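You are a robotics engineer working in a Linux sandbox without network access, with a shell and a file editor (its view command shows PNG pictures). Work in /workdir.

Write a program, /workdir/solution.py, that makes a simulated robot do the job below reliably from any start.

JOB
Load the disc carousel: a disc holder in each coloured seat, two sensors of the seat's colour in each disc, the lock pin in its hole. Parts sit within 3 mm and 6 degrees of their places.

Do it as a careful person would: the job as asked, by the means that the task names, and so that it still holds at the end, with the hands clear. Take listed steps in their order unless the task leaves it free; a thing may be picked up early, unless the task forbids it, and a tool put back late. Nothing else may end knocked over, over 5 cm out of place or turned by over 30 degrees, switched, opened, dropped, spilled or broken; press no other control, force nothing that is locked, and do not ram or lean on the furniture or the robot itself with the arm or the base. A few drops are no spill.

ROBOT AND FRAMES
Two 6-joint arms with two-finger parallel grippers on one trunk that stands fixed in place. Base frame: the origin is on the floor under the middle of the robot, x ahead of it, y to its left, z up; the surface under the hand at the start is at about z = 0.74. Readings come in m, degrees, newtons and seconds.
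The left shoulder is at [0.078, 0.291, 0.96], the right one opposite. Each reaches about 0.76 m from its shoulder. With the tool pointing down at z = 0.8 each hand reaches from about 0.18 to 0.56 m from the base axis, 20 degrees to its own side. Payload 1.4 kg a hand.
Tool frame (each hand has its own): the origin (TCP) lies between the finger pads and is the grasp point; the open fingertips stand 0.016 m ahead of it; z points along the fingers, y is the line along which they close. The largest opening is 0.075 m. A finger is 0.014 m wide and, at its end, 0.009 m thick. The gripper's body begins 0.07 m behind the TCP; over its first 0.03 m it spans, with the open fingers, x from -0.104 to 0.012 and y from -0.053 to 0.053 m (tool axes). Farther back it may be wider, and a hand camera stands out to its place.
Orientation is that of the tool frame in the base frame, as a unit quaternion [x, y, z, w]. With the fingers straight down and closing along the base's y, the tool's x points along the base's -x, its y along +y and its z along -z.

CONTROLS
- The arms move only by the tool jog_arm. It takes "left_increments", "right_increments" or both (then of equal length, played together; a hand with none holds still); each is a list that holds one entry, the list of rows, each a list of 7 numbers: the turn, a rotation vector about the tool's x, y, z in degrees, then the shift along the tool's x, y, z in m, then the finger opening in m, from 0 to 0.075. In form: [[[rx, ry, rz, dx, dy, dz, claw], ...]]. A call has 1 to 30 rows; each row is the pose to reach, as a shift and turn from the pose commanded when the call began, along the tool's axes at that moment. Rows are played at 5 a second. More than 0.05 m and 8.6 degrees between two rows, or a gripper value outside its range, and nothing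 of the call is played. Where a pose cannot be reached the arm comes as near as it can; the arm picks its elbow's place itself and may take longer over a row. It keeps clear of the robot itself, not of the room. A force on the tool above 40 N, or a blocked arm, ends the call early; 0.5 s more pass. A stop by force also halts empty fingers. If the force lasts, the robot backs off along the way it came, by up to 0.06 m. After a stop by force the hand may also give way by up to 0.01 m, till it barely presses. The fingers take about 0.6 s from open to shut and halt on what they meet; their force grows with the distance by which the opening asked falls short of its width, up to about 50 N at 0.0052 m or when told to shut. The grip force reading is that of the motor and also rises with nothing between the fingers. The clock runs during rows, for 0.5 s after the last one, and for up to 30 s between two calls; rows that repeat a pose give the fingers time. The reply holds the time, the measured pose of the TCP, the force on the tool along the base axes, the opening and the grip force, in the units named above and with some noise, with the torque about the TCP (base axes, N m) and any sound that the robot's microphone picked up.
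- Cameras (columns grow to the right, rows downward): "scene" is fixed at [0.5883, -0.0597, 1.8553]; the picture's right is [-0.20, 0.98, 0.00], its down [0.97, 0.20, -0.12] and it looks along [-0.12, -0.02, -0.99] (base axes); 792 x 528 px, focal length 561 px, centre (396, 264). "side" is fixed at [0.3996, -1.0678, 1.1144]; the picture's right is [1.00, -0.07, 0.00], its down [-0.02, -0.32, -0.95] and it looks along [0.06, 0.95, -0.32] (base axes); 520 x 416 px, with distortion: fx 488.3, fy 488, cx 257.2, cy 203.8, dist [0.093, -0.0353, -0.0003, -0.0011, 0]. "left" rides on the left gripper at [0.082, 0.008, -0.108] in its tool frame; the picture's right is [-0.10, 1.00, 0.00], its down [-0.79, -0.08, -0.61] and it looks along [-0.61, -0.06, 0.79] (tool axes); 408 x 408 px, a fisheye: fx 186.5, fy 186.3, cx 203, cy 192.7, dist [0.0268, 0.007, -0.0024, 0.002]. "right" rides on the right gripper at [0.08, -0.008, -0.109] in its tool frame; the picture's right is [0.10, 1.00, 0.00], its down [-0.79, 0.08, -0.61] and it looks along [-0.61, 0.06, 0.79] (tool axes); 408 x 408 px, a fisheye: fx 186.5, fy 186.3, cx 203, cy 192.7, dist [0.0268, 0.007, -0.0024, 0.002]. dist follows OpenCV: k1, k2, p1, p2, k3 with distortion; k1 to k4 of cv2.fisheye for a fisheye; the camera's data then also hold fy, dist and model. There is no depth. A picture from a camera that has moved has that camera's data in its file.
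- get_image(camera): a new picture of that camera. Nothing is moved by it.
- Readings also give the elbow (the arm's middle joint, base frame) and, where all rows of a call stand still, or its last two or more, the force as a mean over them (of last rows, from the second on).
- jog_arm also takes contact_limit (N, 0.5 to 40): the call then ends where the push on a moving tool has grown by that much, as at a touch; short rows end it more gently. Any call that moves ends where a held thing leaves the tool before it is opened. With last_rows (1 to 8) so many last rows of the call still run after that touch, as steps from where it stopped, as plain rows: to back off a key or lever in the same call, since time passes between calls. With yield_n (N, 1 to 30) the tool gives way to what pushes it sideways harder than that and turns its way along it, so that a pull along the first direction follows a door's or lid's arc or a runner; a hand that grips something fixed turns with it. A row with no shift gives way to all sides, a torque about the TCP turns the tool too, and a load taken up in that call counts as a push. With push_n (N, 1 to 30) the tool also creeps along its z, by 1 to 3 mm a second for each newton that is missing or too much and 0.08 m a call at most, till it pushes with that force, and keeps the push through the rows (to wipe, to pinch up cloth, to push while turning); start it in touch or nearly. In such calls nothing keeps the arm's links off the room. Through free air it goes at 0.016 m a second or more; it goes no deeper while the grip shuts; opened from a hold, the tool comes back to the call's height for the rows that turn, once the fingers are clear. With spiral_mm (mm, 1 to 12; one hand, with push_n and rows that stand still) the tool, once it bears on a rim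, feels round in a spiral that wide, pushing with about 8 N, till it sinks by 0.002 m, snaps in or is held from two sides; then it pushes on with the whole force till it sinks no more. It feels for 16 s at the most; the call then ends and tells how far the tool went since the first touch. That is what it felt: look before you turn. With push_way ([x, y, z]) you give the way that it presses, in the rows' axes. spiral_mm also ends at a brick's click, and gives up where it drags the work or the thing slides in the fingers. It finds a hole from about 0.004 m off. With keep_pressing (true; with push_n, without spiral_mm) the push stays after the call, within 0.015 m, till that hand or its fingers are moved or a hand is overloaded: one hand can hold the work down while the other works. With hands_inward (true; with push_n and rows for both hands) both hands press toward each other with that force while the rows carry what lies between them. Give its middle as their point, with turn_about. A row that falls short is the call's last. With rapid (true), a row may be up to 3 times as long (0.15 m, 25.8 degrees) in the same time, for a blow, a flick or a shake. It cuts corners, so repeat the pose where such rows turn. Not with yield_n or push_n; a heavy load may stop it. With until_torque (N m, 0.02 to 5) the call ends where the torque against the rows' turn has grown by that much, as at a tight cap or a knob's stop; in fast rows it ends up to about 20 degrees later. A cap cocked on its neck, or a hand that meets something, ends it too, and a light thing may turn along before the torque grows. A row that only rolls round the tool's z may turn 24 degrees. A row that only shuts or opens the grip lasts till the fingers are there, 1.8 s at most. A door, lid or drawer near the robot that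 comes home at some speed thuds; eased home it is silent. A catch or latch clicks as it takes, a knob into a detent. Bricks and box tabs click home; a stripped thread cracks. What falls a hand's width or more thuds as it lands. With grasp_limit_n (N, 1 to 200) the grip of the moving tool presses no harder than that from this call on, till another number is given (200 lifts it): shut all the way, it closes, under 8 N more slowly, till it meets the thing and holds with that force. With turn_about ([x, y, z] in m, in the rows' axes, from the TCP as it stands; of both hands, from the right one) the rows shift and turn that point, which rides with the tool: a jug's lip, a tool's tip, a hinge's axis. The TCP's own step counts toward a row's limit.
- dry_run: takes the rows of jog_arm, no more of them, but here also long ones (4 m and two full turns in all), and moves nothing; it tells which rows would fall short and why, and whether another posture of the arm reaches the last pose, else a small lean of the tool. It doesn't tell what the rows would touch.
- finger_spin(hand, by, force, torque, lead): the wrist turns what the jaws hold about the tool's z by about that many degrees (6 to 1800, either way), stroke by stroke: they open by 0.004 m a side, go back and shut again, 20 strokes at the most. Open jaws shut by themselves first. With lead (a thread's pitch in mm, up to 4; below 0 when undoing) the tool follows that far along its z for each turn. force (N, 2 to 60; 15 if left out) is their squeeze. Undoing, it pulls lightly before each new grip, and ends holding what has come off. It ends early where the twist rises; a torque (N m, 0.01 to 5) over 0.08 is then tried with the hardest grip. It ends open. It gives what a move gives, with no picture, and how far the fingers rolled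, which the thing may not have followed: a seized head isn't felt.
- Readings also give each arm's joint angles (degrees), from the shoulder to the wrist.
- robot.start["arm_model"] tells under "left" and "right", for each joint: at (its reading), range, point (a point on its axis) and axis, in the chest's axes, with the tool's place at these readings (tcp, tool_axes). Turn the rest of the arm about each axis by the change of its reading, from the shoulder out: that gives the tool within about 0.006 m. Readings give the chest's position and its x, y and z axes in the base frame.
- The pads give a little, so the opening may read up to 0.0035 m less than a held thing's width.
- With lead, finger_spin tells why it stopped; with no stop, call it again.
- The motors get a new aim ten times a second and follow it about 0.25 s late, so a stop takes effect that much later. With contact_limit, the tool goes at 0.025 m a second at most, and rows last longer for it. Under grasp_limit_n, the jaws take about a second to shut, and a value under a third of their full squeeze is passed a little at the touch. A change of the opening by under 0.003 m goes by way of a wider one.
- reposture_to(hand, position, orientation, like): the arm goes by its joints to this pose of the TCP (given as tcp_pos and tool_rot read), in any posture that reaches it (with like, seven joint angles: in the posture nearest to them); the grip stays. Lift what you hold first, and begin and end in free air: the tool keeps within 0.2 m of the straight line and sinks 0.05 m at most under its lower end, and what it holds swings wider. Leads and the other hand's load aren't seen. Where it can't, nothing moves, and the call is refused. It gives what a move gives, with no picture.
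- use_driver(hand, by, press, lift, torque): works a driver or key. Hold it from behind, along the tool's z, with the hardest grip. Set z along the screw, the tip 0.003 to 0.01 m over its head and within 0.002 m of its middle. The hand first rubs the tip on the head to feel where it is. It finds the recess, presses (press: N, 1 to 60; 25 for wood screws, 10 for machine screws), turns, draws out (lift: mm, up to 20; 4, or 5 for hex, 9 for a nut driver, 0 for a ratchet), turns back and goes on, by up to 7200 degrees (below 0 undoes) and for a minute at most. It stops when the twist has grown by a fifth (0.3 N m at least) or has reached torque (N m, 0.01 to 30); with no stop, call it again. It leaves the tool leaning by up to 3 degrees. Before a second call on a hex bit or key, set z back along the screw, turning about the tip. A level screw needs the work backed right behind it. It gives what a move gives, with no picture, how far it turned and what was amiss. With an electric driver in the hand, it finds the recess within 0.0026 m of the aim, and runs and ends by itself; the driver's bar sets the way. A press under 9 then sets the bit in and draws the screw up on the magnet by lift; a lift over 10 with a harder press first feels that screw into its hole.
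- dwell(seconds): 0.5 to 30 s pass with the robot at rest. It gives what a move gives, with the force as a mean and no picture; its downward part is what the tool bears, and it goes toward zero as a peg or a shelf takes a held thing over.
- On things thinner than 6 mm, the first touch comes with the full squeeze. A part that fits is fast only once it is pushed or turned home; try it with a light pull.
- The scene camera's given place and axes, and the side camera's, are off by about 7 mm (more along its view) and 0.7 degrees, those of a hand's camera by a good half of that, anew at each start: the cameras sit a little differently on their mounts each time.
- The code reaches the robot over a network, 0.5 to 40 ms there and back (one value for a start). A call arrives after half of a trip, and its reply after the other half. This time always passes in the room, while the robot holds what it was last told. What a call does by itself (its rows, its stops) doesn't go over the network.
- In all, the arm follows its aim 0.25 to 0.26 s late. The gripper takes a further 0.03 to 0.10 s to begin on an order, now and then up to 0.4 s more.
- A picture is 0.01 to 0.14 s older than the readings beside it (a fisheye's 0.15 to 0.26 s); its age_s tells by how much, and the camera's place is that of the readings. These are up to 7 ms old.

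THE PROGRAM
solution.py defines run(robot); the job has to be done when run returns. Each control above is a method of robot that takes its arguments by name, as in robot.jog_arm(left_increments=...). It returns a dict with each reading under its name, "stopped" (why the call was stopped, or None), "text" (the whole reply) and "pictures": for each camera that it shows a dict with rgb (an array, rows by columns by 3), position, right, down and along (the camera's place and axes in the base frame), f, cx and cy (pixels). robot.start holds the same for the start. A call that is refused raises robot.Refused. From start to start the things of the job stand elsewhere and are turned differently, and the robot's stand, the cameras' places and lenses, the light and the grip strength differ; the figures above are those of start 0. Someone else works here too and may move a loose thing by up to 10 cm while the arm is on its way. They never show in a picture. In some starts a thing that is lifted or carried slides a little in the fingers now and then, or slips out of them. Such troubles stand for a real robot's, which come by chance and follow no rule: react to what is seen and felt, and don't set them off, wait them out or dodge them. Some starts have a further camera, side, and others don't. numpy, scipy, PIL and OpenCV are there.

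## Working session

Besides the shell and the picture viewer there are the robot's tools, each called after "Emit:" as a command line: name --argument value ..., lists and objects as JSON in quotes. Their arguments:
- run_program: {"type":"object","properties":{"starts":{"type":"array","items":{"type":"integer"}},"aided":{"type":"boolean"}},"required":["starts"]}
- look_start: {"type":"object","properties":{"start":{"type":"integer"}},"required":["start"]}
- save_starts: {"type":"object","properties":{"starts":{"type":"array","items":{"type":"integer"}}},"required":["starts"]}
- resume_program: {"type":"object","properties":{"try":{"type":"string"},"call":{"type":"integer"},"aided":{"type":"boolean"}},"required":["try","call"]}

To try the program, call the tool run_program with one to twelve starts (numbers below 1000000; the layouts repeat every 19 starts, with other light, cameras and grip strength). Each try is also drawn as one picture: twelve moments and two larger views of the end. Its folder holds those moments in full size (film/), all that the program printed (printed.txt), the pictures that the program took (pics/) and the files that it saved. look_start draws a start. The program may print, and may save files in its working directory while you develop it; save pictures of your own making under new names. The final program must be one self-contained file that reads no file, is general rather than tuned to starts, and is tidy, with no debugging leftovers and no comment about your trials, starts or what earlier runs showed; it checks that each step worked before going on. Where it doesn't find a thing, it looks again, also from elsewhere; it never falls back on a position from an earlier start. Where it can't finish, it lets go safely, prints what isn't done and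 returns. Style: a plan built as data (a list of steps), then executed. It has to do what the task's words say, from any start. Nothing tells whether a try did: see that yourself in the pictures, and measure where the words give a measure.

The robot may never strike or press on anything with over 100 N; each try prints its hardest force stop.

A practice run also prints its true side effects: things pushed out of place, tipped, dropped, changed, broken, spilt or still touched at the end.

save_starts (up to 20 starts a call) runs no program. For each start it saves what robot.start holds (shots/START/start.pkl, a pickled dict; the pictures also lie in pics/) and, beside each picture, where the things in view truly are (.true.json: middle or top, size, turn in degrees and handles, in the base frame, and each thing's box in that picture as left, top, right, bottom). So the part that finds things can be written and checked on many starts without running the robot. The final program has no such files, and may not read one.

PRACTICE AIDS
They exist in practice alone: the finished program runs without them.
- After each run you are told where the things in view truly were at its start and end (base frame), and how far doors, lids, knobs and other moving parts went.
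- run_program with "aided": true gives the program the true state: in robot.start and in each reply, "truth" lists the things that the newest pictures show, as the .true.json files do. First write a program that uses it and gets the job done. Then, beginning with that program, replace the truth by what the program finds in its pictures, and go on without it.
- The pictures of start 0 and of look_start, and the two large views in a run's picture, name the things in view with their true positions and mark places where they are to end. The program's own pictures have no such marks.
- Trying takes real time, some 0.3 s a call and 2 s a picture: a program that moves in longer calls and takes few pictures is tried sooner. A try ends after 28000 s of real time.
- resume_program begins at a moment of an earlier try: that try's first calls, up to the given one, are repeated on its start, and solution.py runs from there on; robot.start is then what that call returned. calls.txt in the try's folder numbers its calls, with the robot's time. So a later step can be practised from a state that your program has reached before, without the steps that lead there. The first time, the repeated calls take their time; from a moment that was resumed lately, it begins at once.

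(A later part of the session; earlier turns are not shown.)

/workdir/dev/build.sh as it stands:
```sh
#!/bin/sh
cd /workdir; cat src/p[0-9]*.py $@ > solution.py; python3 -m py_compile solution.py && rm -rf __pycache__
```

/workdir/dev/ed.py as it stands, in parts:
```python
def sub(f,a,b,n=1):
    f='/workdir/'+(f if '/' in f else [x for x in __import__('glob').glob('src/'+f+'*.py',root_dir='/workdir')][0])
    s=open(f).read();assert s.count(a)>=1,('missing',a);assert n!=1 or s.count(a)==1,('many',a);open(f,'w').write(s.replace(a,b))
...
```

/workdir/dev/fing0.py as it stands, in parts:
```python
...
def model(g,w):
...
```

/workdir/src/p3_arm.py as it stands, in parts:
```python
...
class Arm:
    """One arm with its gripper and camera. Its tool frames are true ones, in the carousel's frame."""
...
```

```bash
cd /workdir && for f in wrap.py lay.py t2.py t6.py lib.py ed.py v.py z.py a1.py a2.py; do echo "#### $f"; cat dev/$f; done; ls; ls shots | head -50
```

```text
#### wrap.py


# ---- dev wrap
import pickle, time, traceback, sys
np.set_printoptions(precision=4,suppress=True,linewidth=200)
LOG=[];NOTES=[];TXT=[];JOB=[]
def say(*a): TXT.append(f"{len(LOG)-1:4d} "+' '.join(str(x) for x in a))
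def mm(v): return '['+' '.join(f'{x*1000:.1f}' for x in v)+']'
def six(e): return mm(e[:3])+'['+' '.join(f'{x/DEG:.1f}' for x in e[3:])+']'
class Logged:
    def __init__(s,robot): s.r=robot;s.start=robot.start;s.Refused=robot.Refused
    def __getattr__(s,name):
        def call(**kw):
            t=time.time();r=getattr(s.r,name)(**kw);LOG.append((name,kw,r,time.time()-t))
            odd={k:v for k,v in r.items() if v and not k.startswith(('left_','right_','chest','left joints','right joints')) and k not in('text','time_s','truth','pictures')}
            if odd: say('TEXT',odd)
            return r
        return call
def hook(cls,name):
    def deco(f):
        old=getattr(cls,name)
        setattr(cls,name,lambda s,*a,**k:f(old,s,*a,**k))
    return deco
@hook(Arm,'send')
def _(old,s,commands,**kw):
    q0,c0=s.joints,s.command
    try: return old(s,commands,**kw)
    finally: NOTES.append(('send',len(LOG),s.side,dict(q0=q0,c0=c0,cmds=np.array(commands),q=s.joints,slack=s.slack,tool=s.tool,opening=s.opening,width=s.width)))
@hook(Arm,'look')
def _(old,s,*a,**kw):
    before=s.trim@s.model.camera(s.joints,s.slack);t0=s.tool
    v=old(s,*a,**kw);v.index=len(LOG)
    NOTES.append(('look',len(LOG),s.side,dict(frame=v.frame,located=v.located,fit=tuple(v.fit),q=s.joints,slack=s.slack,width=s.width,mount=s.mount,state=s.model.state,before=before,hidden=np.packbits(v.hidden))))
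    say('  look',s.side[0],v.located,v.fit.matched,round(v.fit.share,2),'tip moved',mm(moved(s.tool,PAD[None])[0]-moved(t0,PAD[None])[0]),'q',(s.joints/DEG).round(0).astype(int).tolist())
    return v
@hook(Arm,'settle')
def _(old,s,goal,leeway,point=PAD,over=0.0,**kw):
    def m():
        a,b=s.slopes(goal,point);return a-a[2]*(b[1]/b[1,2]-np.eye(6)[2]) if over else a
    n=len(LOG);m0=m();r=old(s,goal,leeway,point,over,**kw)
    NOTES.append(('settle',len(LOG),s.side,dict(goal=goal,over=over,n=len(LOG)-n,ok=r,miss=m(),point=point)))
    say('  settle',r,len(LOG)-n,mm(m0[:3]),'->',six(m()));return r
@hook(Arm,'inch')
def _(old,s,steps,**kw):
    q=s.joints;r=old(s,steps,**kw);NOTES.append(('inch',len(LOG),s.side,dict(q0=q,q=s.joints,steps=steps,short=r,breakaway=s.breakaway,dip=bool(kw))));return r
@hook(Arm,'dip')
def _(old,s,drop,point=PAD):
    t=s.tool;old(s,drop,point);say('  dip',mm([drop]),'moved',mm(s.miss(t,point)),'F',LOG[-1][2][s.side+'_contact_force'])
@hook(Search,'missed')
def _(old,s,aim):
    old(s,aim);say('  MISSED',mm(aim),'next',mm(s.aim()))
@hook(Job,'sight')
def _(old,s,arm,held,holder=None):
    try: old(s,arm,held,holder)
    finally: NOTES.append(('sight',len(LOG),arm.side,dict(colour=held.colour,held=held.frame,tool=arm.tool,holder=holder.frame if holder else None)))
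@hook(Arm,'line')
def _(old,s,goal,*a,**kw):
    r=old(s,goal,*a,**kw);say('  line z',mm(goal[2:3,3]),'miss',mm(s.miss(goal)),'F',r[s.side+'_contact_force']);return r
@hook(Arm,'grip')
def _(old,s,*a,**kw):
    r=old(s,*a,**kw);say('  grip',mm([s.opening,s.width]),r[s.side+'_gripper_force']);return r
_fit_part=fit_part;LAST=[0]
def fit_part(*a,**k):
    r=_fit_part(*a,**k);LAST[0]=r[1];return r
@hook(Job,'refit')
def _(old,s,view,part,*a,**kw):
    f0=part.frame;ok=old(s,view,part,*a,**kw);r=LAST[0]
    NOTES.append(('refit',getattr(view,'index',0),part.colour,dict(before=f0,frame=part.frame,fit=tuple(r),ok=ok)))
    say('    refit',part.colour,f'{r.matched}/{r.seen}','' if ok else 'BAD',six(steps_of(inverse(f0)@part.frame)),'at',mm(part.frame[:3,3]),round(yaw_of(part.frame)/DEG,1));return ok
@hook(Job,'take')
def _(old,s,leg):
    part,grasp=leg.part,leg.grasp;NOTES.append(('take',len(LOG),leg.arm.side,dict(colour=part.colour,frame=part.frame,grasp=grasp.frame,width=grasp.width,skew=leg.skew.turn,last=leg.last,carousel=leg.arm.model.carousel)))
    say(' TAKE',leg.arm.side,part.colour,mm(part.frame[:3,3]),'tilt',round(np.arcsin(-grasp.frame[2,0])/DEG),'w',mm([grasp.width]),'pad',mm(moved(grasp.frame,PAD[None])[0]),'skew',(steps_of(leg.skew.turn)[4:]/DEG).round(),'cost',round(leg.cost,1),'last',leg.last);h=old(s,leg)
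    say('  held off',six(steps_of(grasp.frame@h.frame)));return h
@hook(Job,'put')
def _(old,s,arm,held,goal,depth=0.0,holder=None):
    NOTES.append(('put',len(LOG),arm.side,dict(goal=holder.frame@goal if holder else goal,depth=depth,held=held.frame)));say(' PUT',mm((holder.frame@goal if holder else goal)[:3,3]));return old(s,arm,held,goal,depth,holder)
@hook(Job,'release')
def _(old,s,arm,held,width,place):
    p,ok=old(s,arm,held,width,place);NOTES.append(('release',len(LOG),arm.side,dict(frame=p.frame,place=place,ok=ok,colour=p.colour)))
    say('  placed',ok,'off',six(steps_of(inverse(place)@nearest_twin(p.kind,p.frame,place))));return p,ok
@hook(Job,'carry')
def _(old,s,*a):
    try: return old(s,*a)
    except Trouble as t: say('TROUBLE',t);raise
@hook(Job,'glance')
def _(old,s,place):
    old(s,place);say(' GLANCE',mm(place),'loose',[p.colour[:3] for p in s.loose])
@hook(Job,'do')
def _(old,s,step):
    JOB[:]=[s];say('STEP',step.name,'loose',[(p.colour[:3],round(float(p.match),2)) for p in s.loose] if step is PLAN[0] else len(s.loose));return old(s,step)
_run=run
def run(robot):
    LOG.append(('start',{},robot.start,0));t=time.time()
    try: _run(Logged(robot))
    except Exception: print(traceback.format_exc(limit=-4))
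    finally:
        for l in LOG[1:]:
            for p in l[2].get('pictures',{}).values(): p['rgb']=cv2.imencode('.png',p['rgb'])[1]
        pickle.dump((LOG,NOTES),open('log.pkl','wb'));open('log.txt','w').write('\n'.join(TXT)+'\n')
        print('real',round(time.time()-t),'in calls',round(sum(l[3] for l in LOG)),'calls',len(LOG))
#### lay.py
from lib import *
import types
CC=pickle.load(open('tmp/car2.pkl','rb'))
def layout(s):
    st=pickle.load(open(f'shots/{s}/start.pkl','rb'))
    C,(by,bx)=CC[s];C=standing(np.round((C[0,3]-0.03)/0.05)*0.05+0.03,np.round((C[1,3]-0.03)/0.05)*0.05+0.03,0.74)
    bx=np.where(bx<0.155,0.5,bx)
    robot=types.SimpleNamespace(start=st)
    arms=[Arm(robot,sd,C) for sd in ('left','right')]
    room=Planner(arms,(by,bx))
    P=truth(s)
    for p in P:
        p.frame=inverse(C)@p.frame@standing(0,0,0,-90*DEG if p.colour=='black' else 90*DEG)
        if p.colour=='black': p.frame=p.frame@standing(0.002,0)
    return C,arms,room,P
#### t2.py
from lay import *
steps=[('black',SEATS[c],c) for c in SEATS]+[(c,SEATS[c]@SLOTS[k],k) for c in ('green','blue','purple','red','yellow') for k in SLOTS]+[('orange',LOCK,'')]
FULL=[Part(c,g) for c,g,_ in steps[:-1]]
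def desc(l,room,P):
    others=[p for p in P if p is not l.part];T=l.part.frame@skewed(l.grasp,l.skew).frame;G=l.goal@l.grasp.frame
    pad=moved(l.grasp.frame,PAD[None])[0]*1000
    return f"{l.arm.side[0]} t{np.degrees(np.arcsin(-l.grasp.frame[2,0])):.0f} w{l.grasp.width*1000:.0f} sk{(steps_of(l.skew.turn)[4:]/DEG).round() if l.skew.cost else 0} pad{pad[1]:.0f},{pad[2]:.0f} gap {room.clearance(l.arm,T[None],l.grasp.width+SPARE,others)[0]*1000:.0f}/{room.clearance(l.arm,G[None],l.grasp.width+SPARE,others)[0]*1000:.0f} elb {l.arm.reach(T)[0][2]/DEG:.0f}/{l.arm.reach(G)[0][2]/DEG:.0f} c{l.cost:.1f}"+('' if l.last else f" ->{l.goal[:2,3].round(2)}")
def simulate(C,arms,room,P,show=5):
    done=[];bad=0
    for p in P:
        if p.kind is DISC_KIND: continue
        o=[q for q in P if q is not p]
        now,then=room.takes(p,o)[0].min(),room.takes(p,o+FULL)[0].min()
        if then>now+3:
            goal=[g for c,g,_ in steps if c==p.colour][0]
            L=[l for l in room.legs(p,goal,P,-99,FULL) if not l.last]
            if L: l=min(L,key=lambda l:l.cost);print('   early',p.colour,(C@p.frame)[:2,3].round(2),round(now,1),round(then,1),desc(l,room,P));p.frame=l.goal
    for col,goal,nm in steps:
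        for n in range(3):
            L=[l for p in P if p.colour==col and p not in done for l in room.legs(p,goal,P,DETOUR*(1+n))]
            if not L:
                p=[p for p in P if p.colour==col and p not in done][0];bad+=1
                print('   IMPOSSIBLE',col,nm,(C@p.frame)[:2,3].round(3),p.frame[:2,3].round(3),round(yaw_of(p.frame)/DEG),'take',room.takes(p,[q for q in P if q is not p])[0].min());p.frame=goal;done.append(p);break
            l=min(L,key=lambda l:l.cost)
            if l.cost>show or not l.last: print('  ',col,nm,(C@l.part.frame)[:2,3].round(2),desc(l,room,P))
            l.part.frame=l.goal
            if l.last: done.append(l.part);break
    return bad
if __name__=='__main__':
  for s in map(int,sys.argv[1:]):
    t=time.time();C,arms,room,P=layout(s);print('==',s,C[:2,3]);simulate(C,arms,room,P);print('  t',round(time.time()-t,1),flush=True)
#### t6.py
from t2 import *
import os
L=[layout(s) for s in range(19)]
rng=np.random.default_rng(int(sys.argv[1]));out=[]
pool=[(p.colour,p.frame[:2,3]) for l in L for p in l[3]]
hard=[]
for n in range(int(sys.argv[2])):
    s=rng.integers(19);C,arms,room,P=L[s];col,xy=pool[rng.integers(len(pool))]
    b=C[:2,3]+xy;d=min(np.linalg.norm(b-(0.078,y)) for y in (0.291,-0.291))
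    if b[0]<(0.2 if col=='black' else 0.17) or np.hypot(*b)<0.21 or d>0.62 or xy[0]>np.interp(xy[1],*room.backdrop,left=9,right=9)-(0.04 if col=='black' else 0.02): continue
    p=Part(col,standing(*xy,0,rng.uniform(-3.14,3.14)))
    easy=np.hypot(*xy)>(0.2 if col=='black' else 0.18) and b[0]>0.3 and d<0.5
    c=0 if easy else room.takes(p,[])[0].min()
    out.append(c)
    if not np.isfinite(c): hard.append((s,p));print(s,col,'base',b.round(3),'car',xy.round(3),'r',np.hypot(*xy).round(3),'d',d.round(2),'yaw-radial',round((yaw_of(p.frame)-np.arctan2(xy[1],xy[0]))/DEG)%180)
out=np.array(out);print(len(out),'inf',np.isinf(out).mean(),'>7',(out>7).mean(),'>4',(out>4).mean())
pickle.dump([(s,p.colour,p.frame) for s,p in hard],open(f'tmp/hard{sys.argv[1]}.pkl','wb'))
#### lib.py
import glob,pickle,json,time,sys
for f in sorted(glob.glob('/workdir/src/p[0-9]*.py')): exec(compile(open(f).read(),f,'exec'))
np.set_printoptions(precision=4,suppress=True,linewidth=200)
def sv(n,im): cv2.imwrite('/workdir/tmp/'+n,np.ascontiguousarray(im[...,::-1]) if im.ndim==3 else im)
def truth(s):
    names={}
    for c in ('scene','side','left','right'):
        for t in json.load(open(f'/workdir/shots/{s}/pics/000_{c}.true.json'))['things']: names[(t['name'],tuple(t['centre']))]=t
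    return [tpart(t) for t in names.values()]
def tpart(t):
    n=t['name'];col='black' if 'disc' in n else 'orange' if 'pin' in n else n.split('-')[0]
    F=standing(*t['centre'][:2],t['centre'][2]-t['size'][2]/2,t['yaw']*DEG)
    return Part(col,F)
def big(view,s=3): return cv2.resize(view.lens['rgb'],None,fx=s,fy=s,interpolation=cv2.INTER_CUBIC)
def dots(im,uv,s=3,col=(255,0,255)):
    for u in (uv+.5)*s-.5:
        if np.abs(u).max()<5000: cv2.circle(im,(int(round(u[0]*16)),int(round(u[1]*16))),12,col,-1,cv2.LINE_AA,4)
    return im
def drawpart(im,view,p,s=3,col=(255,0,255),seated=False):
    e=part_edges(p.colour,(inverse(p.frame)@view.frame)[:3,3],seated)
    return dots(im,view.project(moved(p.frame,e[:,0])),s,col)
def loadrun(run):
    if not run.startswith('runs'): run=glob.glob('/workdir/runs/'+run.replace('_','_start'))[0]
    LOG,NOTES=pickle.load(open(run+'/log.pkl','rb'))
    V={}
    for k,i,sd,d in NOTES:
        if k=='look':
            pic=dict(LOG[i-1][2]['pictures'][sd]);pic['rgb']=cv2.imdecode(pic['rgb'],1)
            v=View(pic,d['frame']);v.hidden=np.unpackbits(d['hidden']).reshape(v.hidden.shape);v.note=d;v.side=sd;v.refits=[];v.truth=LOG[i-1][2].get('truth');V[i-1]=v
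        if k=='refit' and i-1 in V: V[i-1].refits.append((sd,d))
    return LOG,NOTES,V
def crop(v,s=4,half=60,rings=True,centre=None):
    im=big(v,s);raw=im.copy()
    if rings: dots(im,v.project(seat_edges(v.frame[:3,3])[:,0]),s,(0,255,255))
    for col,d in v.refits: drawpart(im,v,Part(col,d['frame']),s)
    for c in cv2.findContours(cv2.resize(v.hidden,None,fx=s,fy=s,interpolation=cv2.INTER_NEAREST),cv2.RETR_LIST,cv2.CHAIN_APPROX_NONE)[0]: cv2.polylines(im,[c],True,(0,255,0),1)
    c=v.pixels(moved(inverse(v.note['mount']),np.array([[0,0,0.025]])))[0] if centre is None else np.array(centre)
    x,y=(np.clip(c,half,408-half)*s).astype(int)
    return [a[y-half*s:y+half*s,x-half*s:x+half*s] for a in (raw,im)]
#### ed.py
def sub(f,a,b,n=1):
    f='/workdir/'+(f if '/' in f else [x for x in __import__('glob').glob('src/'+f+'*.py',root_dir='/workdir')][0])
    s=open(f).read();assert s.count(a)>=1,('missing',a);assert n!=1 or s.count(a)==1,('many',a);open(f,'w').write(s.replace(a,b))
def between(f,a,b,new):
    f='/workdir/'+(f if '/' in f else [x for x in __import__('glob').glob('src/'+f+'*.py',root_dir='/workdir')][0])
    s=open(f).read();i=s.index(a);j=s.index(b,i) if b else len(s);open(f,'w').write(s[:i]+new+s[j:])
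#### v.py
from lib import *
# v.py RUN scale half idx...
LOG,NOTES,V=loadrun(sys.argv[1]);s,half=int(sys.argv[2]),int(sys.argv[3])
ims=[]
for i in map(int,sys.argv[4:]):
    a,b=crop(V[i],s,half);b=b.copy();cv2.putText(b,str(i),(3,14),0,0.5,(255,255,0),1);ims.append(b)
n=min(len(ims),max(1,1600//(2*half*s)));ims+=[ims[0]*0]*(-len(ims)%n)
sv('a.png',np.vstack([np.hstack(ims[i:i+n]) for i in range(0,len(ims),n)]))
#### z.py
from lib import *
# z.py scale half RUN:idx[:x:y]... raw crops with gamma
s,half=int(sys.argv[1]),int(sys.argv[2]);ims=[];cache={}
for a in sys.argv[3:]:
    a=a.split(':');V=cache.setdefault(a[0],None) or loadrun(a[0])[2];cache[a[0]]=V;v=V[min(k for k in V if k>=int(a[1]))]
    if len(a)==3: c=v.project(moved(v.refits[int(a[2])][1]['frame'],np.array([[0,0,0.018]])))[0]
    else: c=tuple(map(int,a[2:])) if len(a)>2 else None
    b=crop(v,s,half,centre=c)[0];b=(255*(b/255.)**0.6).astype(np.uint8).copy();cv2.putText(b,':'.join(a[:2]),(3,14),0,0.5,(255,255,0),1);ims.append(b)
n=min(len(ims),max(1,1600//(2*half*s)));ims+=[ims[0]*0]*(-len(ims)%n)
sv('a.png',np.vstack([np.hstack(ims[i:i+n]) for i in range(0,len(ims),n)]))
#### a1.py
from lib import *
def truths(v,C):
    P=[tpart(t) for t in v.truth]
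    for p in P:
        p.frame=inverse(C)@p.frame@standing(0,0,0,-90*DEG if p.colour=='black' else 90*DEG)
        if p.colour=='black': p.frame=p.frame@standing(0.002,0)
    return P
def trueC(NOTES):
    C=[d for k,i,s,d in NOTES if k=='take'][0]['carousel']
    return standing(np.round((C[0,3]-0.03)/0.05)*0.05+0.03,np.round((C[1,3]-0.03)/0.05)*0.05+0.03,0.74)
def f(v,n=1): return '['+' '.join(f'{x:5.{n}f}' for x in v)+']'
if __name__=='__main__':
  for run in sys.argv[1:]:
    LOG,NOTES,V=loadrun(run);C=trueC(NOTES)
    puts=[(i,d) for k,i,s,d in NOTES if k=='put'];takes=[(i,d) for k,i,s,d in NOTES if k=='take']
    for i0,d in puts:
        if abs(d['depth']-0.009)>1e-4: continue
        i1=min([i for i,_ in takes if i>i0]+[9999]);tk=[t for i,t in takes if i<i0][-1]
        rows=[]
        for i in V:
            v=V[i]
            if not i0<=i<i1 or len(v.refits)<2: continue
            (c,s),(_,h)=v.refits[:2];T=truths(v,C)
            try:
                ts=min([p for p in T if p.colour==c],key=lambda p:np.linalg.norm(p.frame[:3,3]-s['frame'][:3,3]));th=min([p for p in T if p.colour=='black'],key=lambda p:np.linalg.norm(p.frame[:3,3]-h['frame'][:3,3]))
            except ValueError: continue
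            slot=min(SLOTS.values(),key=lambda S:np.linalg.norm((h['frame']@S)[:2,3]-d['goal'][:2,3]))
            mid=s['frame']@standing(0,0,0.018);tm=nearest_twin(SENSOR_KIND,ts.frame,s['frame'])@standing(0,0,0.018)
            tool=v.frame@inverse(v.note['mount']);H=pose(turn(Z,yaw_of(th.frame)))
            e=lambda a,b:np.r_[H[:3,:3].T@(a[:3,3]-b[:3,3])*1000,((yaw_of(a)-yaw_of(b))/DEG+90)%180-90]
            rows.append((i,e(tm,th.frame@slot@standing(0,0,0.018)),e(mid,tm),e(h['frame'],th.frame),H[:3,:3].T@tool[:3,0]))
        A=np.array([r[2] for r in rows]);B=np.array([r[3] for r in rows])
        print(run,i0,c[:3],'w',round(tk['width']*1000),'tool x',f(rows[0][4]),'err sensor',f(A.mean(0)),'disc',f(B.mean(0)))
        print('      low:',' '.join(f"({r[1][0]:.1f},{r[1][1]:.1f},{r[1][2]:.0f},{r[1][3]:.0f}°)" for r in rows[2::2]))
#### a2.py
from a1 import *
# per put: true in-hand error and true offsets at each sight
def analyse(run,verbose=()):
    LOG,NOTES,V=loadrun(run);C=trueC(NOTES)
    takes=[(i,s,d) for k,i,s,d in NOTES if k=='take']
    for n,(i0,side,tk) in enumerate(takes):
        i1=takes[n+1][0] if n+1<len(takes) else 1e9
        S=[(i,d) for k,i,s,d in NOTES if k=='sight' and i0<i<=i1];P=[d for k,i,s,d in NOTES if k=='put' and i0<i<=i1]
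        if not S or not P: print(run,i0,tk['colour'],'no put');continue
        rows=[]
        for i,d in S:
            v=V[i-1];T=truths(v,C);F=d['tool']@d['held'];kind=SORTS[d['colour']].kind
            cand=[p for p in T if p.colour==d['colour']]
            if not cand: continue
            mid=lambda G:G[:3,3]+kind.height/2*Z
            t=min(cand,key=lambda p:np.linalg.norm(p.frame[:3,3]-F[:3,3]));tt=[x for x,p in zip(v.truth,T) if p is t][0]
            H=pointing(yaw_of(d['tool'])+np.pi,0)
            e=H.T@(moved(F,kind.height/2*Z[None])[0]-mid(t.frame))*1000;per={DISC_KIND:360,SENSOR_KIND:180}.get(kind,1e-3)
            ey=((yaw_of(F)-yaw_of(t.frame))/DEG+per/2)%per-per/2
            G=P[0]['goal'];he=''
            if d['holder'] is not None:
                th=min([p for p in T if p.colour=='black'],key=lambda p:np.linalg.norm(p.frame[:3,3]-d['holder'][:3,3]))
                sl=min(SLOTS.values(),key=lambda s:np.linalg.norm((d['holder']@s)[:2,3]-G[:2,3]));G=th.frame@sl
                he=np.r_[(H.T@((d['holder']@sl)[:3,3]-G[:3,3])*1000)[:2],(yaw_of(d['holder'])-yaw_of(th.frame))/DEG]
            rows.append((i-1,np.r_[e,ey],tt.get('tilt',0),np.r_[H.T@(t.frame[:3,3]-G[:3,3])*1000*(1,1,-1),((yaw_of(t.frame)-yaw_of(G))/DEG+per/2)%per-per/2],he,v.note['located']))
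        if not rows: continue
        hs=[r[4] for r in rows if len(r[4])]
        print(run,i0,side[0],tk['colour'][:3],f"w{tk['width']*1000:.0f} t{np.arcsin(-tk['grasp'][2,0])/DEG:.0f} el{V[S[-1][0]-1].note['q'][2]/DEG:.0f} n{len(S)-3}",'err',f(np.mean([r[1] for r in rows[1:4]] or [rows[0][1]],0)),'tilt',rows[1][2] if len(rows)>1 else '','slot err',f(np.mean(hs,0)) if hs else '','end',f(rows[-1][3]),'' if rows[0][5] else 'unloc')
        if i0 in verbose:
            for r in rows: print('     ',r[0],'err',f(r[1]),'tilt',r[2],'off',f(r[3]),f(r[4]),r[5])
if __name__=='__main__':
    for a in sys.argv[1:]:
        a=a.split(':');analyse(a[0],list(map(int,a[1:])))
dev
pics
runs
shots
solution.py
src
start0
tmp
0
1
10
11
12
13
14
15
16
17
18
2
3
4
5
6
7
8
9
```

```bash
cd /workdir && export OMP_NUM_THREADS=1 OPENBLAS_NUM_THREADS=1 && python3 - <<'E'
import sys;sys.path.insert(0,'dev')
from ed import *
sub('dev/lay.py',"arms=[Arm(robot,sd,C) for sd in ('left','right')]","arms=[Arm(robot,sd) for sd in ('left','right')]\n    for a in arms: a.model.carousel=C")
E
(python3 dev/t2.py 0 1 2 3 4 5 6 7 8 9 > tmp/o1.txt 2>&1 &  python3 dev/t2.py 10 11 12 13 14 15 16 17 18 > tmp/o2.txt 2>&1; wait); cat tmp/o1.txt tmp/o2.txt | cut -c1-150
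```

```text
== 0 [ 0.48 -0.12]
   black blue [0.64 0.06] l t37 w58 sk0 pad0,16 gap 13/13 elb 49/135 c6.5 ->[-0.12  0.18]
   green outer [ 0.67 -0.19] r t22 w11 sk[-24.   0.] pad0,26 gap 19/7 elb 48/110 c6.4
   blue outer [ 0.65 -0.05] r t41 w25 sk0 pad0,32 gap 9/8 elb 47/72 c6.4
   purple outer [ 0.43 -0.26] r t33 w11 sk0 pad-7,26 gap 4/18 elb 127/107 c8.6 ->[-0.12  0.15]
  t 31.7
== 1 [ 0.38 -0.02]
  t 20.4
== 2 [ 0.43 -0.02]
   black blue [0.61 0.21] l t-16 w58 sk0 pad0,16 gap 14/11 elb 43/131 c4.5 ->[-0.12  0.14]
  t 23.0
== 3 [ 0.38 -0.07]
   black blue [0.5  0.07] l t-0 w58 sk0 pad0,16 gap 15/13 elb 64/125 c3.9 ->[-0.12  0.18]
  t 20.2
== 4 [ 0.38 -0.17]
   yellow outer [ 0.22 -0.16] l t-0 w25 sk0 pad0,32 gap 3/14 elb 59/110 c5.8 ->[-0.12  0.16]
  t 17.4
== 5 [ 0.43 -0.12]
   black purple [0.44 0.27] l t-0 w54 sk0 pad0,16 gap 15/15 elb 105/107 c3.9 ->[-0.12  0.21]
   black blue [ 0.26 -0.11] l t16 w58 sk0 pad0,16 gap 10/14 elb 71/116 c6.0 ->[-0.12  0.2 ]
  t 15.9
== 6 [ 0.38 -0.07]
   black blue [0.51 0.07] l t-0 w58 sk0 pad0,16 gap 10/13 elb 55/125 c4.0 ->[-0.12  0.18]
  t 10.2
== 7 [ 0.38 -0.17]
   yellow outer [ 0.27 -0.28] r t-8 w25 sk0 pad0,32 gap 2/11 elb 154/124 c5.1
  t 11.0
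== 8 [ 0.38 -0.07]
   yellow outer [ 0.52 -0.01] r t22 w11 sk0 pad-7,33 gap 5/8 elb 52/114 c5.8
  t 12.1
== 9 [ 0.48 -0.02]
   black blue [0.61 0.14] l t28 w58 sk0 pad0,16 gap 13/13 elb 52/133 c5.2 ->[-0.12  0.14]
   green outer [ 0.39 -0.14] r t37 w11 sk0 pad-7,26 gap 4/7 elb 141/90 c5.9
   yellow outer [ 0.59 -0.14] r t-24 w11 sk0 pad0,26 gap 12/20 elb 35/60 c4.2 ->[-0.12  0.15]
  t 9.5
== 10 [ 0.38 -0.07]
   black blue [0.58 0.17] l t-8 w58 sk0 pad0,16 gap 14/14 elb 46/125 c4.1 ->[-0.12  0.18]
   blue outer [0.52 0.04] l t16 w11 sk0 pad0,26 gap 20/20 elb 47/130 c3.0 ->[-0.08  0.18]
   yellow outer [ 0.27 -0.17] l t16 w11 sk[ 0. 16.] pad7,33 gap 3/8 elb 40/98 c11.6
  t 37.8
== 11 [0.43 0.03]
   purple outer [ 0.52 -0.09] r t8 w11 sk0 pad7,26 gap 5/14 elb 39/118 c6.3 ->[-0.12 -0.14]
   red outer [ 0.48 -0.15] r t-0 w11 sk0 pad0,26 gap 11/13 elb 61/112 c2.6 ->[-0.12 -0.14]
  t 29.5
== 12 [ 0.48 -0.02]
   black green [0.62 0.32] l t22 w54 sk0 pad0,16 gap 13/13 elb 47/123 c4.7 ->[-0.12  0.14]
   black blue [0.61 0.11] l t28 w58 sk0 pad0,16 gap 3/13 elb 51/131 c7.1 ->[-0.12  0.14]
   purple outer [ 0.63 -0.06] r t37 w11 sk0 pad0,33 gap 2/13 elb 43/146 c11.3 ->[-0.1  -0.15]
   red outer [ 0.5  -0.19] r t16 w11 sk0 pad0,26 gap 8/20 elb 86/56 c3.6 ->[-0.12  0.15]
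  t 23.2
== 13 [ 0.43 -0.07]
   black purple [0.3  0.04] r t-0 w58 sk0 pad0,16 gap 15/15 elb 84/65 c4.2 ->[-0.12  0.18]
   black blue [0.63 0.04] l t37 w58 sk0 pad0,16 gap 13/13 elb 48/122 c6.4 ->[-0.12  0.18]
  t 14.7
== 14 [ 0.43 -0.02]
   black blue [0.57 0.09] l t-16 w58 sk0 pad0,16 gap 10/11 elb 48/131 c4.5 ->[-0.12  0.14]
  t 10.6
== 15 [ 0.38 -0.12]
   blue outer [ 0.44 -0.25] r t-16 w11 sk0 pad7,33 gap 2/14 elb 53/101 c8.9 ->[ 0.09 -0.16]
   red outer [ 0.32 -0.26] r t-16 w25 sk0 pad0,32 gap 4/18 elb 150/83 c5.3 ->[-0.12  0.16]
   yellow outer [ 0.23 -0.08] l t-8 w11 sk0 pad-7,33 gap 1/8 elb 70/71 c6.9
  t 22.1
== 16 [ 0.33 -0.12]
   black blue [0.21 0.01] r t-16 w54 sk0 pad0,20 gap 3/6 elb 81/88 c5.5
   green outer [ 0.2  -0.27] r t-24 w25 sk0 pad0,32 gap 6/20 elb 141/59 c5.0 ->[-0.09  0.2 ]
   yellow outer [ 0.17 -0.38] r t-8 w25 sk0 pad0,32 gap 1/4 elb 147/118 c6.7
  t 11.5
== 17 [ 0.38 -0.12]
   black blue [0.46 0.16] l t-0 w58 sk0 pad0,16 gap 15/15 elb 82/105 c3.9 ->[-0.08  0.2 ]
  t 10.0
== 18 [ 0.38 -0.12]
   black blue [0.22 0.03] l t-24 w58 sk0 pad0,16 gap 12/13 elb 124/101 c4.6 ->[-0.12  0.18]
  t 9.4
```

```bash
cd /workdir && sh dev/build.sh dev/wrap.py
```

```text
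(no output)
```

Emit:
run_program --starts '[7,8,9,11]' --aided true

```text
start 7: the program ran to its end; ended at 793 s after 630 calls; force stops 0; side effects: none; picture: runs/017_start7/film.png
truly, at the start (base frame, m): disc holder middle [0.34, 0.032, 0.75], turned -28.0 degrees; green-top sensor middle [0.222, -0.279, 0.758], turned 30.0 degrees; green-top sensor middle [0.472, -0.509, 0.758], turned -61.0 degrees; disc holder middle [0.555, 0.162, 0.75], turned -115.0 degrees; blue-top sensor middle [0.498, -0.268, 0.758], turned 57.0 degrees; blue-top sensor middle [0.227, -0.355, 0.758], turned 126.0 degrees; disc holder middle [0.541, -0.132, 0.75], turned -54.0 degrees; purple-top sensor middle [0.227, -0.519, 0.758], turned 28.0 degrees; purple-top sensor middle [0.304, -0.657, 0.758], turned -3.0 degrees; disc holder middle [0.237, 0.113, 0.75], turned 160.0 degrees; red-top sensor middle [0.523, -0.591, 0.758], turned -104.0 degrees; red-top sensor middle [0.327, -0.319, 0.758], turned -163.0 degrees; disc holder middle [0.45, -0.016, 0.75], turned -114.0 degrees; yellow-top sensor middle [0.274, -0.277, 0.758], turned 154.0 degrees; yellow-top sensor middle [0.326, -0.398, 0.758], turned -165.0 degrees; lock pin middle [0.564, -0.375, 0.763], turned -50.0 degrees
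truly, at the end (base frame, m): disc holder middle [0.47, -0.171, 0.796], turned 90.0 degrees; green-top sensor middle [0.295, -0.232, 0.815], turned -55.0 degrees; green-top sensor middle [0.316, -0.217, 0.815], turned 125.0 degrees; disc holder middle [0.308, -0.117, 0.796], turned -128.0 degrees; blue-top sensor middle [0.413, -0.269, 0.815], turned 20.0 degrees; blue-top sensor middle [0.404, -0.245, 0.815], turned -161.0 degrees; disc holder middle [0.407, -0.256, 0.796], turned 19.0 degrees; purple-top sensor middle [0.459, -0.171, 0.815], turned -90.0 degrees; purple-top sensor middle [0.485, -0.17, 0.815], turned 90.0 degrees; disc holder middle [0.407, -0.085, 0.796], turned 162.0 degrees; red-top sensor middle [0.405, -0.095, 0.815], turned -18.0 degrees; red-top sensor middle [0.412, -0.07, 0.815], turned -18.0 degrees; disc holder middle [0.306, -0.224, 0.796], turned -54.0 degrees; yellow-top sensor middle [0.297, -0.107, 0.815], turned 54.0 degrees; yellow-top sensor middle [0.317, -0.123, 0.815], turned -127.0 degrees; lock pin middle [0.264, -0.17, 0.785], turned -49.0 degrees
The carousel is loaded and locked.
real 923 in calls 875 calls 631

start 8: the program ran to its end; ended at 1059 s after 880 calls; force stops 0; side effects: none; picture: runs/017_start8/film.png
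truly, at the start (base frame, m): disc holder middle [0.247, 0.044, 0.75], turned 167.0 degrees; green-top sensor middle [0.223, -0.305, 0.758], turned 80.0 degrees; green-top sensor middle [0.266, -0.222, 0.758], turned -15.0 degrees; disc holder middle [0.239, 0.201, 0.75], turned -82.0 degrees; blue-top sensor middle [0.525, -0.287, 0.758], turned -88.0 degrees; blue-top sensor middle [0.539, -0.399, 0.758], turned 160.0 degrees; disc holder middle [0.349, 0.119, 0.75], turned -58.0 degrees; purple-top sensor middle [0.428, -0.223, 0.758], turned -11.0 degrees; purple-top sensor middle [0.49, -0.198, 0.758], turned -16.0 degrees; disc holder middle [0.502, 0.199, 0.75], turned -119.0 degrees; red-top sensor middle [0.199, -0.108, 0.758], turned -59.0 degrees; red-top sensor middle [0.427, -0.585, 0.758], turned 114.0 degrees; disc holder middle [0.439, 0.352, 0.75], turned 129.0 degrees; yellow-top sensor middle [0.519, -0.005, 0.758], turned 54.0 degrees; yellow-top sensor middle [0.244, -0.414, 0.758], turned 115.0 degrees; lock pin middle [0.221, -0.243, 0.763], turned -179.0 degrees
truly, at the end (base frame, m): disc holder middle [0.407, -0.156, 0.796], turned 18.0 degrees; green-top sensor middle [0.294, -0.131, 0.815], turned 127.0 degrees; green-top sensor middle [0.314, -0.116, 0.815], turned 127.0 degrees; disc holder middle [0.306, -0.123, 0.796], turned -53.0 degrees; blue-top sensor middle [0.403, -0.146, 0.815], turned -162.0 degrees; blue-top sensor middle [0.412, -0.17, 0.815], turned -162.0 degrees; disc holder middle [0.469, -0.07, 0.796], turned 90.0 degrees; purple-top sensor middle [0.484, -0.07, 0.815], turned -90.0 degrees; purple-top sensor middle [0.458, -0.07, 0.815], turned 88.0 degrees; disc holder middle [0.407, 0.016, 0.796], turned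 162.0 degrees; red-top sensor middle [0.411, 0.03, 0.815], turned -19.0 degrees; red-top sensor middle [0.404, 0.006, 0.815], turned 161.0 degrees; disc holder middle [0.307, -0.016, 0.796], turned -127.0 degrees; yellow-top sensor middle [0.295, -0.007, 0.815], turned 53.0 degrees; yellow-top sensor middle [0.315, -0.022, 0.815], turned -127.0 degrees; lock pin middle [0.264, -0.07, 0.785], turned 180.0 degrees
black disc holder: the part doesn't go in
orange lock pin: the part doesn't go in
The carousel is loaded and locked.
real 1255 in calls 1193 calls 881

start 9: the program ran to its end; ended at 997 s after 766 calls; force stops 0; side effects: none; picture: runs/017_start9/film.png
truly, at the start (base frame, m): disc holder middle [0.339, 0.335, 0.75], turned 68.0 degrees; green-top sensor middle [0.391, -0.141, 0.758], turned -159.0 degrees; green-top sensor middle [0.594, -0.467, 0.758], turned 99.0 degrees; disc holder middle [0.49, 0.147, 0.75], turned -38.0 degrees; blue-top sensor middle [0.452, -0.522, 0.758], turned -179.0 degrees; blue-top sensor middle [0.648, -0.415, 0.758], turned -110.0 degrees; disc holder middle [0.584, 0.227, 0.75], turned 75.0 degrees; purple-top sensor middle [0.636, -0.28, 0.758], turned -145.0 degrees; purple-top sensor middle [0.323, -0.19, 0.758], turned 170.0 degrees; disc holder middle [0.476, 0.324, 0.75], turned -126.0 degrees; red-top sensor middle [0.695, -0.262, 0.758], turned 72.0 degrees; red-top sensor middle [0.331, -0.077, 0.758], turned -31.0 degrees; disc holder middle [0.609, 0.134, 0.75], turned 178.0 degrees; yellow-top sensor middle [0.59, -0.14, 0.758], turned -91.0 degrees; yellow-top sensor middle [0.32, -0.337, 0.758], turned 39.0 degrees; lock pin middle [0.328, -0.452, 0.763], turned -70.0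 degrees
truly, at the end (base frame, m): disc holder middle [0.407, 0.034, 0.796], turned -126.0 degrees; green-top sensor middle [0.395, -0.082, 0.815], turned 130.0 degrees; green-top sensor middle [0.416, -0.068, 0.815], turned -53.0 degrees; disc holder middle [0.407, -0.074, 0.796], turned -54.0 degrees; blue-top sensor middle [0.505, -0.095, 0.815], turned -161.0 degrees; blue-top sensor middle [0.514, -0.119, 0.815], turned -161.0 degrees; disc holder middle [0.571, -0.02, 0.796], turned 91.0 degrees; purple-top sensor middle [0.402, -0.144, 0.745], turned 63.0 degrees; purple-top sensor middle [0.573, 0.068, 0.791], turned 136.0 degrees; disc holder middle [0.508, 0.066, 0.796], turned 162.0 degrees; red-top sensor middle [0.695, -0.262, 0.758], turned 72.0 degrees; red-top sensor middle [0.504, 0.055, 0.815], turned 163.0 degrees; disc holder middle [0.508, -0.106, 0.796], turned 20.0 degrees; yellow-top sensor middle [0.395, 0.042, 0.815], turned 54.0 degrees; yellow-top sensor middle [0.416, 0.028, 0.815], turned 55.0 degrees; lock pin middle [0.364, -0.019, 0.785], turned -70.0 degrees
purple sensor: the part has slipped out of the fingers
purple sensor: the part isn't where it was
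purple sensor: the part has turned in the fingers
purple sensor: the part isn't where it was
purple sensor: the part isn't where it was
purple sensor: the part isn't where it was
purple sensor: the part isn't where it was
purple sensor: the part isn't where it was
purple sensor: the part isn't where it was
purple sensor: the part isn't where it was
purple sensor: the part isn't where it was
purple sensor: the part isn't where it was
Not done: purple sensor in the inner slot; purple sensor in the outer slot; red sensor in the outer slot
real 1105 in calls 1029 calls 767

start 11: the program ran to its end; ended at 1052 s after 854 calls; force stops 0; side effects: none; picture: runs/017_start11/film.png
truly, at the start (base frame, m): disc holder middle [0.372, 0.187, 0.75], turned 11.0 degrees; green-top sensor middle [0.595, -0.021, 0.758], turned 53.0 degrees; green-top sensor middle [0.585, -0.34, 0.758], turned 119.0 degrees; disc holder middle [0.308, 0.35, 0.75], turned 2.0 degrees; blue-top sensor middle [0.276, 0.014, 0.758], turned -27.0 degrees; blue-top sensor middle [0.294, -0.088, 0.758], turned 144.0 degrees; disc holder middle [0.528, 0.384, 0.75], turned 111.0 degrees; purple-top sensor middle [0.522, -0.094, 0.758], turned 175.0 degrees; purple-top sensor middle [0.582, -0.165, 0.758], turned 169.0 degrees; disc holder middle [0.54, 0.179, 0.75], turned 81.0 degrees; red-top sensor middle [0.282, -0.211, 0.758], turned 89.0 degrees; red-top sensor middle [0.481, -0.15, 0.758], turned 6.0 degrees; disc holder middle [0.414, 0.301, 0.75], turned -108.0 degrees; yellow-top sensor middle [0.527, -0.143, 0.758], turned 1.0 degrees; yellow-top sensor middle [0.377, -0.44, 0.758], turned -60.0 degrees; lock pin middle [0.513, -0.261, 0.763], turned -113.0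 degrees
truly, at the end (base frame, m): disc holder middle [0.458, -0.056, 0.796], turned 19.0 degrees; green-top sensor middle [0.344, -0.031, 0.815], turned 127.0 degrees; green-top sensor middle [0.365, -0.016, 0.815], turned -53.0 degrees; disc holder middle [0.519, 0.03, 0.796], turned 90.0 degrees; blue-top sensor middle [0.463, -0.07, 0.815], turned -161.0 degrees; blue-top sensor middle [0.455, -0.045, 0.815], turned 18.0 degrees; disc holder middle [0.457, 0.116, 0.796], turned 162.0 degrees; purple-top sensor middle [0.535, 0.03, 0.815], turned 91.0 degrees; purple-top sensor middle [0.508, 0.031, 0.815], turned 92.0 degrees; disc holder middle [0.356, -0.023, 0.796], turned -54.0 degrees; red-top sensor middle [0.454, 0.105, 0.815], turned 161.0 degrees; red-top sensor middle [0.462, 0.13, 0.815], turned -19.0 degrees; disc holder middle [0.356, 0.084, 0.796], turned -127.0 degrees; yellow-top sensor middle [0.345, 0.093, 0.815], turned -127.0 degrees; yellow-top sensor middle [0.365, 0.077, 0.815], turned 54.0 degrees; lock pin middle [0.314, 0.03, 0.785], turned -70.0 degrees
purple sensor: the part has turned in the fingers
orange lock pin: the part doesn't go in
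The carousel is loaded and locked.
real 1221 in calls 1160 calls 855
```

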